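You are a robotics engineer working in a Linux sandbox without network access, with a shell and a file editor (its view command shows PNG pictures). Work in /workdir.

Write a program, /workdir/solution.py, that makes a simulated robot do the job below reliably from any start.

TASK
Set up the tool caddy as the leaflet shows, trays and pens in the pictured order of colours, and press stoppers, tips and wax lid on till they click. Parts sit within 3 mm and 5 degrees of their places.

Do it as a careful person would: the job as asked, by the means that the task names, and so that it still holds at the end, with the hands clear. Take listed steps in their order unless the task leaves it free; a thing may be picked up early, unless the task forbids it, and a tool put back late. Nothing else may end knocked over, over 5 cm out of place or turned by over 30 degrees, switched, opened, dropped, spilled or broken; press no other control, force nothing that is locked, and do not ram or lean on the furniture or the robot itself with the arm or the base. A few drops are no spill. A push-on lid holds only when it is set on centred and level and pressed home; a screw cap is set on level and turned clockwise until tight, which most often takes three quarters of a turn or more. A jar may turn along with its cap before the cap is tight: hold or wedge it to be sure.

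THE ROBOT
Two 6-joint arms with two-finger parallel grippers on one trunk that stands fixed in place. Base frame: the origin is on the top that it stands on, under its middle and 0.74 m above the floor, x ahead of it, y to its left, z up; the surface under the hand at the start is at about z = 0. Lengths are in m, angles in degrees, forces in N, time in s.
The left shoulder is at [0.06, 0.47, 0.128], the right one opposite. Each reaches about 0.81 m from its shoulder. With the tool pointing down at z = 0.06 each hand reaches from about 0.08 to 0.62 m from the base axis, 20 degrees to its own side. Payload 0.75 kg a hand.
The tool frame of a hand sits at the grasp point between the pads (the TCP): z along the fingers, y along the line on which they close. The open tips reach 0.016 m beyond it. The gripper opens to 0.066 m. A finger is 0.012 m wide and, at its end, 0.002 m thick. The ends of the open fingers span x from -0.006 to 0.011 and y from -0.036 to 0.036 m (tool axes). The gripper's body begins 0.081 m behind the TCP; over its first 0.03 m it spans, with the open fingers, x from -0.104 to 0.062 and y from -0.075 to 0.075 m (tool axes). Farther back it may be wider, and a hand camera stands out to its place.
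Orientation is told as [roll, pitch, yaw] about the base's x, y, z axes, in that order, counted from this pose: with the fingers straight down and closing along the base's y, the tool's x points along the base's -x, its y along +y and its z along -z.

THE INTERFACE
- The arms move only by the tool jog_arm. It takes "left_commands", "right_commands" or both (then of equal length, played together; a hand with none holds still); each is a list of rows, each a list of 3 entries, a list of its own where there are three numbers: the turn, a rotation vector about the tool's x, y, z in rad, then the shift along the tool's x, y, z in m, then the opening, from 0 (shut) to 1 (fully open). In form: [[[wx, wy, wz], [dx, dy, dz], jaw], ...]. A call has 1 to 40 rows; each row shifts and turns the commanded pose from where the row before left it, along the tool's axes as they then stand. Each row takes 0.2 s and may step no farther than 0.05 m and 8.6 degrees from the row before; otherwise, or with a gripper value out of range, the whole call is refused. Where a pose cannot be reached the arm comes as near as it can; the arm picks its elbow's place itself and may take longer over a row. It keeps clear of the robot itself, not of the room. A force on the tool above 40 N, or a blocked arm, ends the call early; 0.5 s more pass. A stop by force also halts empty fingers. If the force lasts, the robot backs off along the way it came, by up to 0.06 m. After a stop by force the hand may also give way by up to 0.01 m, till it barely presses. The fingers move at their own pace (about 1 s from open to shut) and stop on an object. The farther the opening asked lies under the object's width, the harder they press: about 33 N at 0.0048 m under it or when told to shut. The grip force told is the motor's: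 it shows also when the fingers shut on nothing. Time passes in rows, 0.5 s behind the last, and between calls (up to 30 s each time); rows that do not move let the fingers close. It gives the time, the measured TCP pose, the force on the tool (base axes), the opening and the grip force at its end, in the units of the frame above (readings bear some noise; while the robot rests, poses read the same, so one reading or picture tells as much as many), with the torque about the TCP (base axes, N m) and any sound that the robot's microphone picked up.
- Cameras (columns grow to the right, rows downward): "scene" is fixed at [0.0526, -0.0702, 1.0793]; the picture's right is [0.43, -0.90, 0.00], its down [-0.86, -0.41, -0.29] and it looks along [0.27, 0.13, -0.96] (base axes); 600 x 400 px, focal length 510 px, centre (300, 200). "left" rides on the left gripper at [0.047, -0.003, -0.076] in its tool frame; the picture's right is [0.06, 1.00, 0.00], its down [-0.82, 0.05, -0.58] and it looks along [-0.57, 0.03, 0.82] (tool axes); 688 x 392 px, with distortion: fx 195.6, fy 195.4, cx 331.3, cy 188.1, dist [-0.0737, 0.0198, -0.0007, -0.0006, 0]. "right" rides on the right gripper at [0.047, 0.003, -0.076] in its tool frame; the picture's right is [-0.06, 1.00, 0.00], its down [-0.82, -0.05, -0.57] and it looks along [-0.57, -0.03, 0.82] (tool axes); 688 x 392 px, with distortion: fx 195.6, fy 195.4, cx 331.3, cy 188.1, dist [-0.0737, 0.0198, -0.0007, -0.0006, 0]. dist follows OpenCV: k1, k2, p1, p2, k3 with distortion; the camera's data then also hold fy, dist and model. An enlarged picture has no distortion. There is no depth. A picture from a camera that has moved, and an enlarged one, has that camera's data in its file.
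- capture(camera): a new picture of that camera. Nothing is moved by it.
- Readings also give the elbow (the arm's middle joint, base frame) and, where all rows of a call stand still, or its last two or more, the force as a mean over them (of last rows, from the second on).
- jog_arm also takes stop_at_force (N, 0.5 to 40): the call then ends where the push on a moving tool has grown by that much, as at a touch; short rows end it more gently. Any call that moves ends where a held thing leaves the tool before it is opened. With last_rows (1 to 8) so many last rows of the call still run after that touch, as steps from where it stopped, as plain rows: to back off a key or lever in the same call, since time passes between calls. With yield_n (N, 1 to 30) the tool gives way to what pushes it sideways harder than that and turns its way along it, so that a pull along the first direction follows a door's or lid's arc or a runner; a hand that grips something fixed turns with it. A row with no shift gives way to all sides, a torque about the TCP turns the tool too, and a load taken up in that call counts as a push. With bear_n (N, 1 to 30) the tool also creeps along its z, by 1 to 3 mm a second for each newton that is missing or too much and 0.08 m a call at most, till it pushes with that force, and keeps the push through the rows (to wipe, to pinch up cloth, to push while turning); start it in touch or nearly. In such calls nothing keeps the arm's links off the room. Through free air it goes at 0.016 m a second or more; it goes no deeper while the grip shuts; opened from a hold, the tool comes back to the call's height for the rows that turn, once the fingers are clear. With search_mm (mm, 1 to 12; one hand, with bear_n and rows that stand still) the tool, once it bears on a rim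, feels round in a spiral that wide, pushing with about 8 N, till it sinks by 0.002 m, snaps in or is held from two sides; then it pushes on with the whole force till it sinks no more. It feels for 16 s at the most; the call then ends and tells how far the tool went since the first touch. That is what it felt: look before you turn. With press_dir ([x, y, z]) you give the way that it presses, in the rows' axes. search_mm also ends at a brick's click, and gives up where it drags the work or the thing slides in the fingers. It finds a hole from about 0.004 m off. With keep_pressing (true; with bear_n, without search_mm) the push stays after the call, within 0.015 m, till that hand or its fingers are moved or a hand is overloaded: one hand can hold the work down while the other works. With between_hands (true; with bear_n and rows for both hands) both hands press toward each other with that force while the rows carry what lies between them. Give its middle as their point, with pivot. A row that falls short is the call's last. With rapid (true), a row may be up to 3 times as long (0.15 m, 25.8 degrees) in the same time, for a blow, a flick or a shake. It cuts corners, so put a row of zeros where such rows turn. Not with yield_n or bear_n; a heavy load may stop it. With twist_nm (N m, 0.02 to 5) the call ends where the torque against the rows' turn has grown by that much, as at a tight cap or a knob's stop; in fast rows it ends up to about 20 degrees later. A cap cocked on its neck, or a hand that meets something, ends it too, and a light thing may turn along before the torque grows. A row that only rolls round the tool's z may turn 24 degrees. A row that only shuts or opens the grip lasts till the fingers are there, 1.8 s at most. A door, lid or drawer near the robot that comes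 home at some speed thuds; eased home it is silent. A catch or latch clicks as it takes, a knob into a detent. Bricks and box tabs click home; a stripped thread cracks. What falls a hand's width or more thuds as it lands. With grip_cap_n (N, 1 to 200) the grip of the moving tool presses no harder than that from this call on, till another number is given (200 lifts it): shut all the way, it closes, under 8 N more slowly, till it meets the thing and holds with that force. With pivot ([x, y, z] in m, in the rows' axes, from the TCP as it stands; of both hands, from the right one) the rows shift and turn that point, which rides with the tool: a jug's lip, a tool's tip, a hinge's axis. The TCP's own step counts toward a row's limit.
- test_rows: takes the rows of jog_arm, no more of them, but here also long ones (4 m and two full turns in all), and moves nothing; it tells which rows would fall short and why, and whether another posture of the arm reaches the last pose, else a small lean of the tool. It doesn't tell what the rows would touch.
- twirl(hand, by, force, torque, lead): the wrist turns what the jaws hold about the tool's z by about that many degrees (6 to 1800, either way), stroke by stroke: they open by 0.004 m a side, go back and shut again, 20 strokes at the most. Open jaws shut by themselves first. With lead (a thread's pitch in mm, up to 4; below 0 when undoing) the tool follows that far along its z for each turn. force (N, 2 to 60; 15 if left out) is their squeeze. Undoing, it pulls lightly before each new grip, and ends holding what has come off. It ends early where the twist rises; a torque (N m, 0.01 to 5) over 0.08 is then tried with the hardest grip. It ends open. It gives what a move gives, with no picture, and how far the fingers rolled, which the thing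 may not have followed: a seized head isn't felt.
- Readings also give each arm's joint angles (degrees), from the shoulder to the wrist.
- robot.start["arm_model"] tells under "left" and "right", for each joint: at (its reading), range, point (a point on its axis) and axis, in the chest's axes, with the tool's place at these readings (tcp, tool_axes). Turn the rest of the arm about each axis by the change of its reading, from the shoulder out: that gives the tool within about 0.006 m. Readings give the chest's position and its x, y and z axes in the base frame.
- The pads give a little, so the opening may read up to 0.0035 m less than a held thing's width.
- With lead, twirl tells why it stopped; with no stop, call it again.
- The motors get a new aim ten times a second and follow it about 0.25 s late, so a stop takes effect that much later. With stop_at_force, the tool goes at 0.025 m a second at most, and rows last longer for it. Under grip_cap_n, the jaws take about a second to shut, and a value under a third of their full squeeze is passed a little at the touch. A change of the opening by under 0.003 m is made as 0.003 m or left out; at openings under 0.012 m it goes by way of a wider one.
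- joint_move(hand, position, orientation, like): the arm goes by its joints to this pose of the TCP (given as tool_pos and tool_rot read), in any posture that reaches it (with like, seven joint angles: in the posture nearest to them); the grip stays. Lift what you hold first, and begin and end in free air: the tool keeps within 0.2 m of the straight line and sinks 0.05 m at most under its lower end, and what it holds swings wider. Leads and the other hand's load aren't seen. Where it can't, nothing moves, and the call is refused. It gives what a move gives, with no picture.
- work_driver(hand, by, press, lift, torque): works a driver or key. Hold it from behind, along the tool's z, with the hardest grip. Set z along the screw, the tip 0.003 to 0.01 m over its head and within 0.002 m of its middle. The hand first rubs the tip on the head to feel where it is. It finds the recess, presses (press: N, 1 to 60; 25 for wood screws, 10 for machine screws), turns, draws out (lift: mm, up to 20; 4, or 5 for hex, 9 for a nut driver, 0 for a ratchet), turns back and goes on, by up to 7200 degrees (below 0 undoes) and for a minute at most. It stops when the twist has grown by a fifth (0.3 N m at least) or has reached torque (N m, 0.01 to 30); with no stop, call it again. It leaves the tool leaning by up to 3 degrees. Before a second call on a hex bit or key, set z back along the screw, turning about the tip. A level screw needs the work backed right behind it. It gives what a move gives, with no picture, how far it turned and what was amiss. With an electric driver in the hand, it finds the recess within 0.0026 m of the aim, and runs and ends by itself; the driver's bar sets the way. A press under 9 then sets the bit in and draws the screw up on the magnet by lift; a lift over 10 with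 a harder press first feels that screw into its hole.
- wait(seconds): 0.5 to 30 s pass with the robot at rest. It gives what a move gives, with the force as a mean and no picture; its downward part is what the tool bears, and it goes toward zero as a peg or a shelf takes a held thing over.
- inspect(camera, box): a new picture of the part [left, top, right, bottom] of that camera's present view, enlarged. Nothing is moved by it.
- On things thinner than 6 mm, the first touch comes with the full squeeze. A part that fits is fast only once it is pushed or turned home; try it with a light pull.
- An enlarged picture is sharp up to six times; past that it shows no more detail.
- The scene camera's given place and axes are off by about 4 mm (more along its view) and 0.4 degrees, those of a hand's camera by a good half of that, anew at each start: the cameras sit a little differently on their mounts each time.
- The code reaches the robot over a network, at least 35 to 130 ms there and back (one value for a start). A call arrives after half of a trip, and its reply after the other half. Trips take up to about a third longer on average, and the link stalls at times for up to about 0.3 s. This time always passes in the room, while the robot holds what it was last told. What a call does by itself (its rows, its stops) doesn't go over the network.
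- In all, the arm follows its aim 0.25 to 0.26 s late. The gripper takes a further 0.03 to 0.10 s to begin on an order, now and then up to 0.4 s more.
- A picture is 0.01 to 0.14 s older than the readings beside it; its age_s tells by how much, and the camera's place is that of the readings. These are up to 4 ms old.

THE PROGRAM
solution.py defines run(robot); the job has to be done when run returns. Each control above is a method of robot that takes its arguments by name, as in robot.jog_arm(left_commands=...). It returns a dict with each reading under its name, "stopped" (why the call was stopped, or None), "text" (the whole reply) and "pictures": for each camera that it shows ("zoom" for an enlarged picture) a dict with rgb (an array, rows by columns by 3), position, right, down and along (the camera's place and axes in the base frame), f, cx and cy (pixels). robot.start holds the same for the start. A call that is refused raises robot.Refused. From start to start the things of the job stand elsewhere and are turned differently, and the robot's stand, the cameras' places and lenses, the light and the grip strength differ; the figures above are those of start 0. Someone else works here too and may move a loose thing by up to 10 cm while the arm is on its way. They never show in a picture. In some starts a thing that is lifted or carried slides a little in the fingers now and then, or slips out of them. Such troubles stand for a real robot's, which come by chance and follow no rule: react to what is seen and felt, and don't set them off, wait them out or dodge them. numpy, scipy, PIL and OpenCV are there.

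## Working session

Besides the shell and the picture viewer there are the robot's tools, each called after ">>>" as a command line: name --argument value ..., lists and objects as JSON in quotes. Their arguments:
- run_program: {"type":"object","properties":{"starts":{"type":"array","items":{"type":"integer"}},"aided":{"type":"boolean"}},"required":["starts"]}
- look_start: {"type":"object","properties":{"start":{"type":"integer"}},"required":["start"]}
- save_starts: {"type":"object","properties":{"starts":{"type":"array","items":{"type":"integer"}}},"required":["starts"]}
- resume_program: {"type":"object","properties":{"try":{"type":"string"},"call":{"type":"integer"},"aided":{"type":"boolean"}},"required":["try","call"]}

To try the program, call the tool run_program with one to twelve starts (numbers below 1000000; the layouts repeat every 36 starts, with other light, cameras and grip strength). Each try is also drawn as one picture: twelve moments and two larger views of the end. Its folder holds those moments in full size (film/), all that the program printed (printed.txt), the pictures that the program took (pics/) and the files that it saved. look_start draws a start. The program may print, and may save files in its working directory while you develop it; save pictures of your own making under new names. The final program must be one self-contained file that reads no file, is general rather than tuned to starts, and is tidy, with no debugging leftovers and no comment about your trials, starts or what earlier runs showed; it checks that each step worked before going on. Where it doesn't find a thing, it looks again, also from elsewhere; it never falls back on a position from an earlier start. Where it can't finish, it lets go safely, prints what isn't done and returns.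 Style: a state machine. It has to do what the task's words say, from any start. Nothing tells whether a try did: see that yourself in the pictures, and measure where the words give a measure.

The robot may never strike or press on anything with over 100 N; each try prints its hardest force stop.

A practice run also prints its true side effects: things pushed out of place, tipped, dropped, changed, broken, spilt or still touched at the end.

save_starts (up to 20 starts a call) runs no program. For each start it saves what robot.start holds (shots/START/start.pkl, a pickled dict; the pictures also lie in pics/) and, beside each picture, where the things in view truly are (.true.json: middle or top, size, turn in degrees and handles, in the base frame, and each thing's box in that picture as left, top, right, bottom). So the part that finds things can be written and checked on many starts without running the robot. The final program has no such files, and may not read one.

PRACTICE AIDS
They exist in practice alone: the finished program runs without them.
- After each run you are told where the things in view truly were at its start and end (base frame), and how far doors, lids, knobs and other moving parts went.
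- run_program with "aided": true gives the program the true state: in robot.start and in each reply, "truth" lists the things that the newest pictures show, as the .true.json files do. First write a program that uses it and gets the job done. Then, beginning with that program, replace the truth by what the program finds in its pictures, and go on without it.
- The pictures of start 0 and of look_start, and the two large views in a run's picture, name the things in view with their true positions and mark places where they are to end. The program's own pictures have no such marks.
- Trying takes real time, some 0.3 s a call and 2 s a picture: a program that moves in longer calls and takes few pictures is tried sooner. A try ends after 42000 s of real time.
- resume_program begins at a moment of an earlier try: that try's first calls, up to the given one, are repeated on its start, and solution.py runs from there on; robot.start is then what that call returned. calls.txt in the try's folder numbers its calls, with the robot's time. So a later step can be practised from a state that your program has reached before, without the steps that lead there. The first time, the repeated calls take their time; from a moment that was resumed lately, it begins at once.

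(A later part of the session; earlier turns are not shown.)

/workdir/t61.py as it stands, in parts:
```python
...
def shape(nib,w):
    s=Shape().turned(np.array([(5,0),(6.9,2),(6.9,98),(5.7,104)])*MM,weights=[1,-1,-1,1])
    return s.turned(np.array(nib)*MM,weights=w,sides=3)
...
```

View /workdir/runs/091_start10017/film.png

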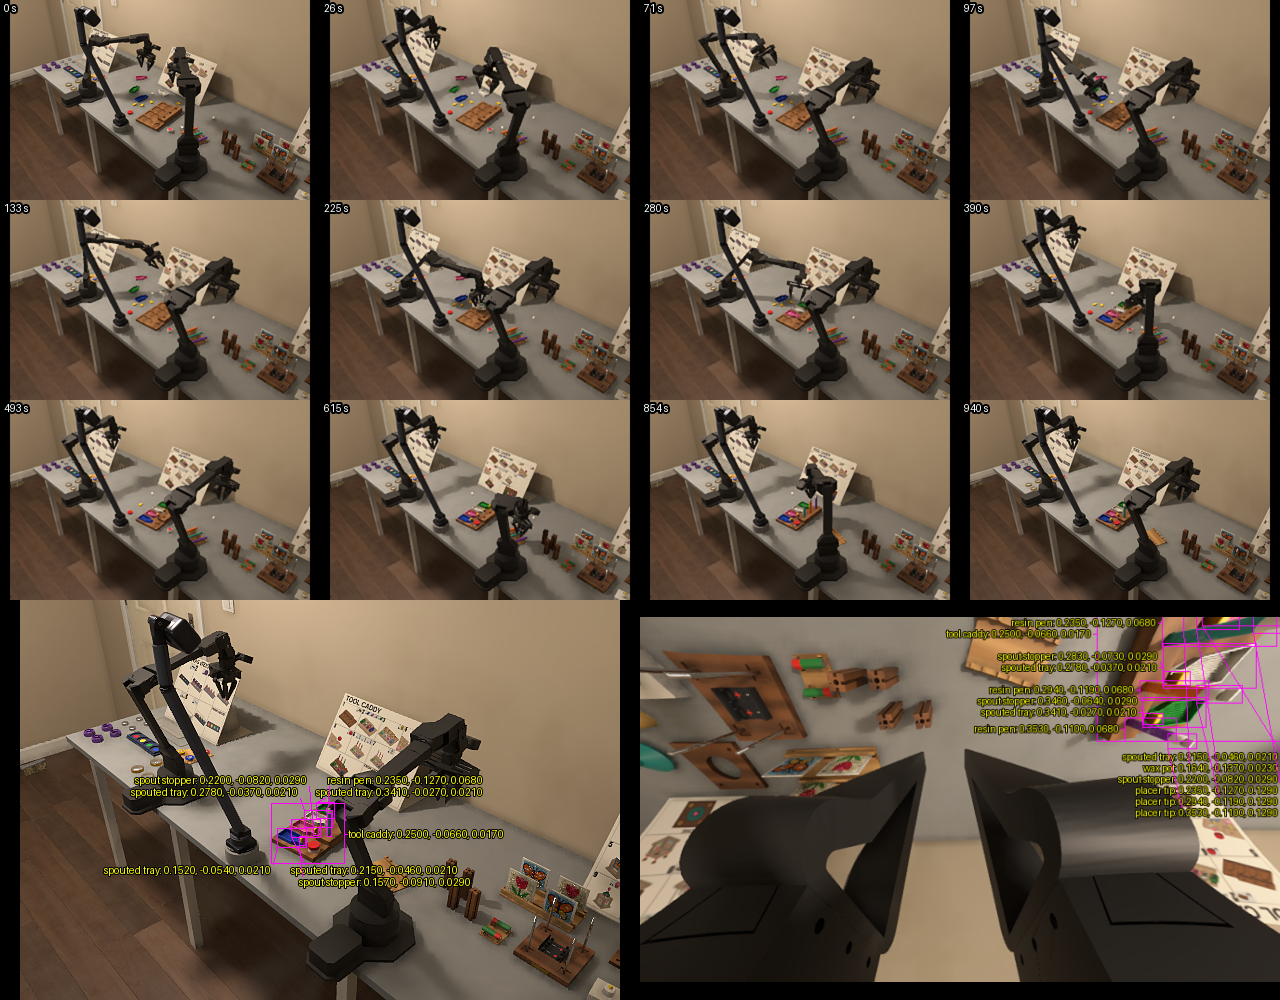

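View /workdir/runs/091_start10054/film.png

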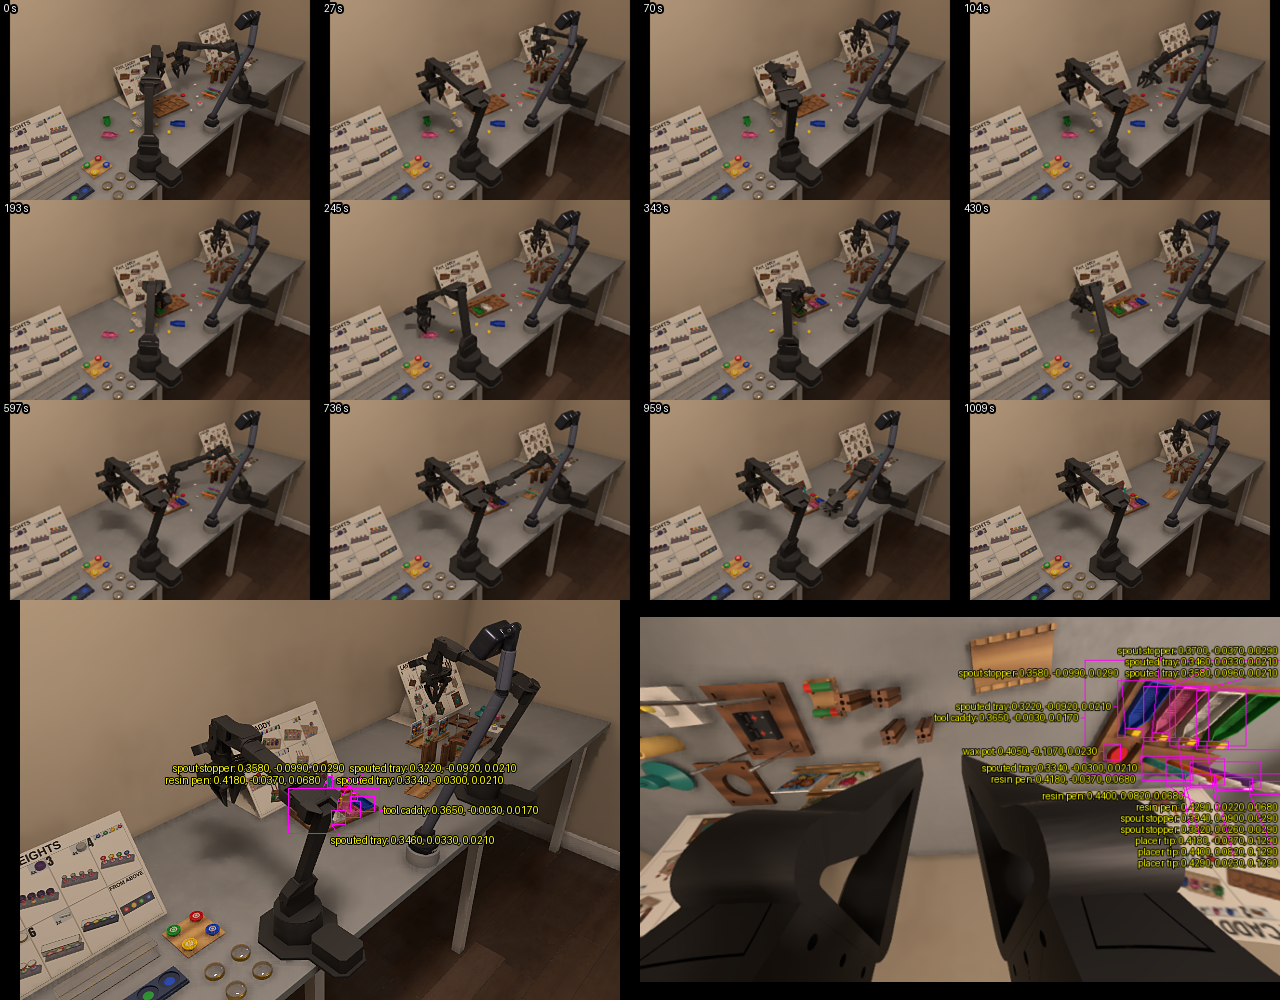

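```bash
cd /workdir && sed -n '300,305p' runs/091_start10054/calls.txt | cut -c1-200; ls runs/091_start10054/pics | tail -12; ls runs/091_start10017/pics | tail -12; grep -n -i "click" solution.py
```

```text
300 502.7 s jog_arm
301 504.9 s jog_arm
302 505.0 s inspect
303 509.6 s jog_arm
304 509.7 s inspect
305 511.1 s jog_arm
661_zoom.json
661_zoom.png
662_zoom.json
662_zoom.png
676_zoom.json
676_zoom.png
678_zoom.json
678_zoom.png
680_zoom.json
680_zoom.png
683_zoom.json
683_zoom.png
618_zoom.json
618_zoom.png
621_zoom.json
621_zoom.png
623_zoom.json
623_zoom.png
625_zoom.json
625_zoom.png
627_zoom.json
627_zoom.png
629_zoom.json
629_zoom.png
6:in, presses till it hears the click, looks at the result, and after a setback looks again and goes on.
610:    catch: how far before its seat it clicks, if it does;
697:        self.seated = self.clicked = self.given_up = self.sought = False
708:        """Whether it is still to click."""
709:        return self.kind.catch > 0 and not self.clicked
774:        self.clicks, self.push, self.astray = 0, 0.0, False
847:        self.clicks += any(line.startswith("heard") and ("click" in line or "snap" in line)
2265:        self.tries = self.clicks = self.setbacks = self.reviews = 0
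2271:    def clicked(self):
2272:        """Whether the part has clicked since it was picked up; it may do so only as the fingers let go."""
2273:        return self.thing.kind.catch > 0 and sum(arm.clicks for arm in self.arms) > self.clicks
2380:        self.clicks = sum(arm.clicks for arm in self.arms)
2479:        """Pushes harder and harder till the part clicks or the fingers slide; false if it stands on the seat's rim."""
2483:            if self.clicked():
2493:        """Whether a part that hasn't clicked is seen so far in its seat that it stays there by itself."""
2502:            stays = self.clicked() or entered and self.lodged()
2548:        thing.clicked = self.clicked()
2557:            thing.clicked = False
2560:        if amiss and not thing.clicked and (kind is not TIP or thing.tamps >= MOST_TAMPS):
2592:                thing.seated = thing.clicked = False
2610:            if arm.thing and (thing.seated or self.clicked()):
```

```bash
cd /workdir && python - <<'E'
import glob,cv2,numpy as np
rows=[]
for s in (10017,10054):
    fs=sorted(glob.glob(f'runs/091_start{s}/pics/*.png'))[-4:]
    r=[]
    for f in fs:
        im=cv2.imread(f); k=min(360/im.shape[1],300/im.shape[0]); im=cv2.resize(im,None,fx=k,fy=k,interpolation=cv2.INTER_AREA)
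        c=np.zeros((300,360,3),np.uint8); c[:im.shape[0],:im.shape[1]]=im[:300,:360]
        cv2.putText(c,f'{s} {f.split("/")[-1]}',(3,16),0,.5,(0,255,255),1); r.append(c)
    rows.append(np.hstack(r))
cv2.imwrite('v/last091.png',np.vstack(rows))
E
sed -n '2540,2694p' solution.py
```

```text
        self.grasp = next(options, None)
        if self.grasp is None:
            raise Setback("no hand can get at it in its seat")
        self.take()

    def check(self):
        """Looks at a part that was let go in its seat; one that sits amiss is set in anew."""
        thing, kind, world = self.thing, self.thing.kind, self.world
        thing.clicked = self.clicked()
        proud, seat = kind.catch * thing.loose, world.place_of(thing)
        if kind.catch:
            thing.T = seat @ pose(rz(heading((inv(seat) @ thing.T)[:3, 0])), proud * Z)
        fit = self.lookout.in_place(thing)
        seat = world.place_of(thing)
        miss = offset_of(kind.nearest(seat, fit.T), fit.T)
        thing.T, thing.seated = fit.T, False
        if fit.score < GOOD_FIT:
            thing.clicked = False
            raise Setback("it is not in its seat")
        amiss = miss[2] > (0.008 if kind is PEN else 0.0035 + proud / 2) or np.linalg.norm(miss[3:5]) > 5 * RAD
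        if amiss and not thing.clicked and (kind is not TIP or thing.tamps >= MOST_TAMPS):
            thing.setbacks += 1
            return self.plan if thing.setbacks < MOST_SETBACKS else self.recover
        thing.seated = True
        aside = np.clip((inv(seat) @ fit.T)[:2, 3], -0.0005, 0.0005)
        thing.T = seat @ pose(rz(miss[5] if kind is TIP else 0), np.r_[aside, proud])
        if thing.loose and thing.tamps < MOST_TAMPS:
            return self.tamp
        return self.check_blade if kind is TIP else self.choose

    def check_blade(self):
        thing = self.thing
        thing.T = thing.T @ pose(rz(self.lookout.blade(thing)))
        thing.askew = offset_of(thing.kind.nearest(self.world.place_of(thing), thing.T), thing.T)[5]
        return self.turn if abs(thing.askew) > 2.2 * RAD and thing.turns < MOST_TURNS else self.choose

    def turn(self):
        """Takes a seated tip again and turns it, with its pen, till its blade lies as the leaflet shows."""
        thing = self.thing
        thing.turns += 1
        angle, options = Planner(self.world, thing).turning(-thing.askew)
        self.take_again(iter(options))
        self.arm.move(self.arm.tool() @ self.arm.hold @ pose(rz(angle)) @ inv(self.arm.hold), rows=5, free=False)
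        self.let_go(self.grasp.way)
        return self.check

    def review(self):
        """Looks over the whole caddy; what isn't in its place is done again, and once also what was given up."""
        for thing in (t for t in self.world.things if t.given_up and self.reviews == 1):
            thing.given_up, thing.setbacks, thing.moves = False, MOST_SETBACKS - 4, 0
        for thing in self.lookout.doubtful():
            if self.lookout.in_place(thing).score < GOOD_FIT:
                thing.seated = thing.clicked = False
        return self.choose if any(t.open for t in self.world.things) else self.finish

    # After a setback

    def replan(self):
        """Finds a new way for the part that the hand holds: to its seat, or after many tries to the table."""
        arm, thing = self.arm, self.thing
        may_seat = self.lookout.held(arm) and self.tries < MOST_TRIES and thing.open
        thing.T = arm.tool() @ arm.hold
        planner = Planner(self.world, thing)
        self.grasp, self.target, self.to_seat = planner.choose([(0.0, self.present_grasp())], may_seat)
        return self.carry if self.to_seat else self.set_down

    def recover(self):
        """Frees the arms, and goes on with what the hand holds or by looking again."""
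        thing, world = self.thing, self.world
        for arm in self.arms:
            if arm.thing and (thing.seated or self.clicked()):
                return self.release
            if arm.thing and not self.gripping():
                thing.T = thing.kind.resting(thing.kind.rests[0][0], apply(arm.tool(), FINGER_END))
                arm.thing = None
            if not arm.thing and arm.width < 0.05 and arm.astray | (arm.reply[arm.name + "_grip_force"] > 5):
                arm.aim = arm.q.copy() if arm.astray else arm.aim
                arm.grip(arm.width + 0.012)
                arm.astray = True
            if arm.astray:
                arm.regain()
        if thing is None:
            return self.finish if self.setbacks > 3 else self.review if world.things else self.start
        self.tries += 1
        thing.given_up = thing.setbacks >= MOST_SETBACKS and not thing.seated
        if self.grasp and self.arm.thing:
            return self.replan if self.tries <= MOST_TRIES + 2 else self.lay_down
        if thing.open and thing.setbacks > 2:
            world.postpone(thing)
        return self.check if thing.seated else self.choose

    def release(self):
        """Lets go of a part that is in its seat, though the move was cut short."""
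        arm = self.arm
        if arm.astray:
            arm.aim, arm.push, arm.astray = arm.q.copy(), 0.0, False
            arm.move(self.aim() @ inv(arm.hold), step=0.003)
        self.let_go((self.thing.kind.sink + 0.03) * Z)
        arm.reset(arm.q)
        return self.check

    def setback(self, why):
        """Counts a setback against the part in hand, or against the job as a whole."""
        counted = self.thing or self
        counted.setbacks += 1
        print(f"{self.thing.name if self.thing else 'job'}: {why}")
        if counted.setbacks < MOST_SETBACKS + 3:
            return self.recover
        return self.abandon if counted.setbacks < MOST_SETBACKS + 6 and self.thing else None

    def lay_down(self):
        """Takes the part over bare table just as the hand holds it, lowers it and lets go."""
        arm, thing, world = self.arm, self.thing, self.world
        thing.T = arm.tool() @ arm.hold
        steps = [(T[:3, 3] - thing.middle) * [1, 1, 0] for T in Planner(world, thing).spots(UPRIGHT, 30)]
        for step in sorted(steps, key=np.linalg.norm):
            if world.reach(arm, arm.solve(shifted(arm.tool(), step))):
                break
        arm.move(world.lowest(arm))
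        self.let_go(HOVER * Z)
        R = thing.T[:3, :3]
        thing.T = thing.kind.resting(R if R[2, 2] > 0.995 else thing.kind.levelled(R), thing.middle)
        return self.choose

    def abandon(self):
        """Gives the part up."""
        self.thing.given_up = True
        for arm in self.arms:
            if arm.astray:
                arm.regain()
        return self.lay_down if self.grasp and self.arm.thing else self.choose

    def finish(self):
        self.thing = None
        for arm in self.arms:
            self.world.park(arm)
        return None

    def report(self):
        left = [t.name for t in self.world.things if not t.seated or t.loose or abs(t.askew) > 5 * RAD]
        if not self.world.things:
            print("Nothing is done.")
        else:
            print("Not done: " + ", ".join(left) if left else "The caddy is set up.")


def run(robot):
    job = Job(robot)
    state = job.start
    while state:
        try:
            state = state()
        except Exception as why:
            state = job.setback(why)
    job.report()
```

View /workdir/v/last091.png

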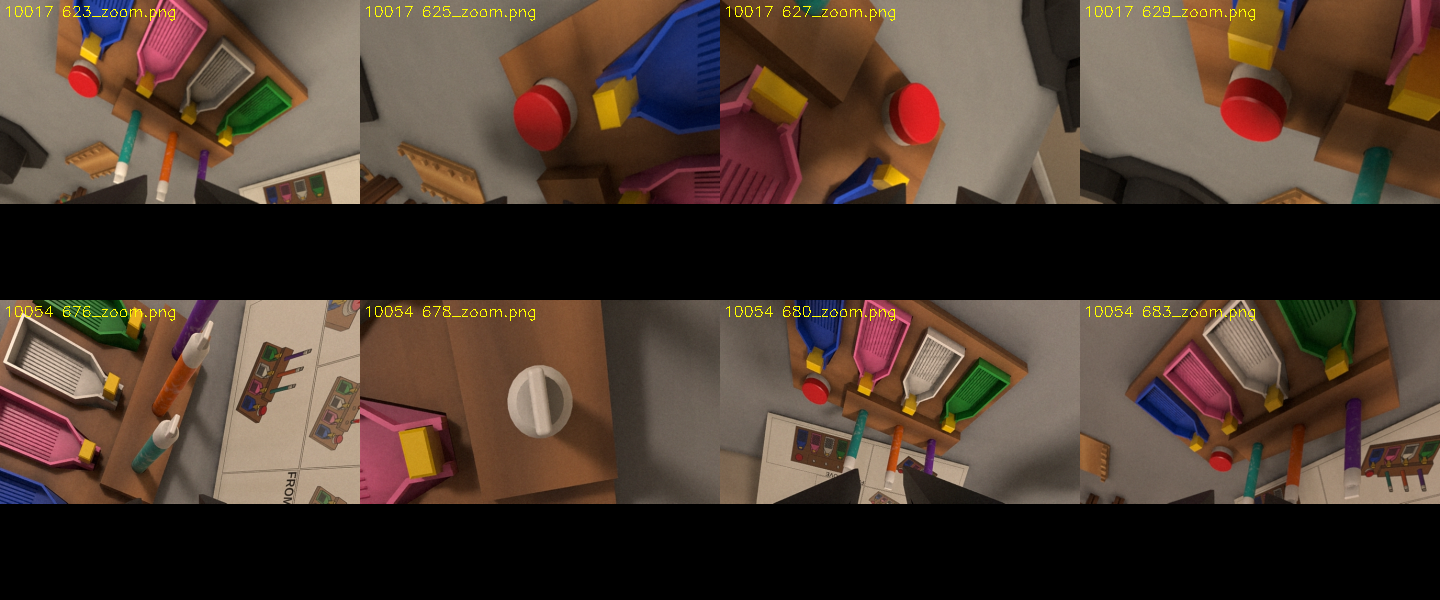

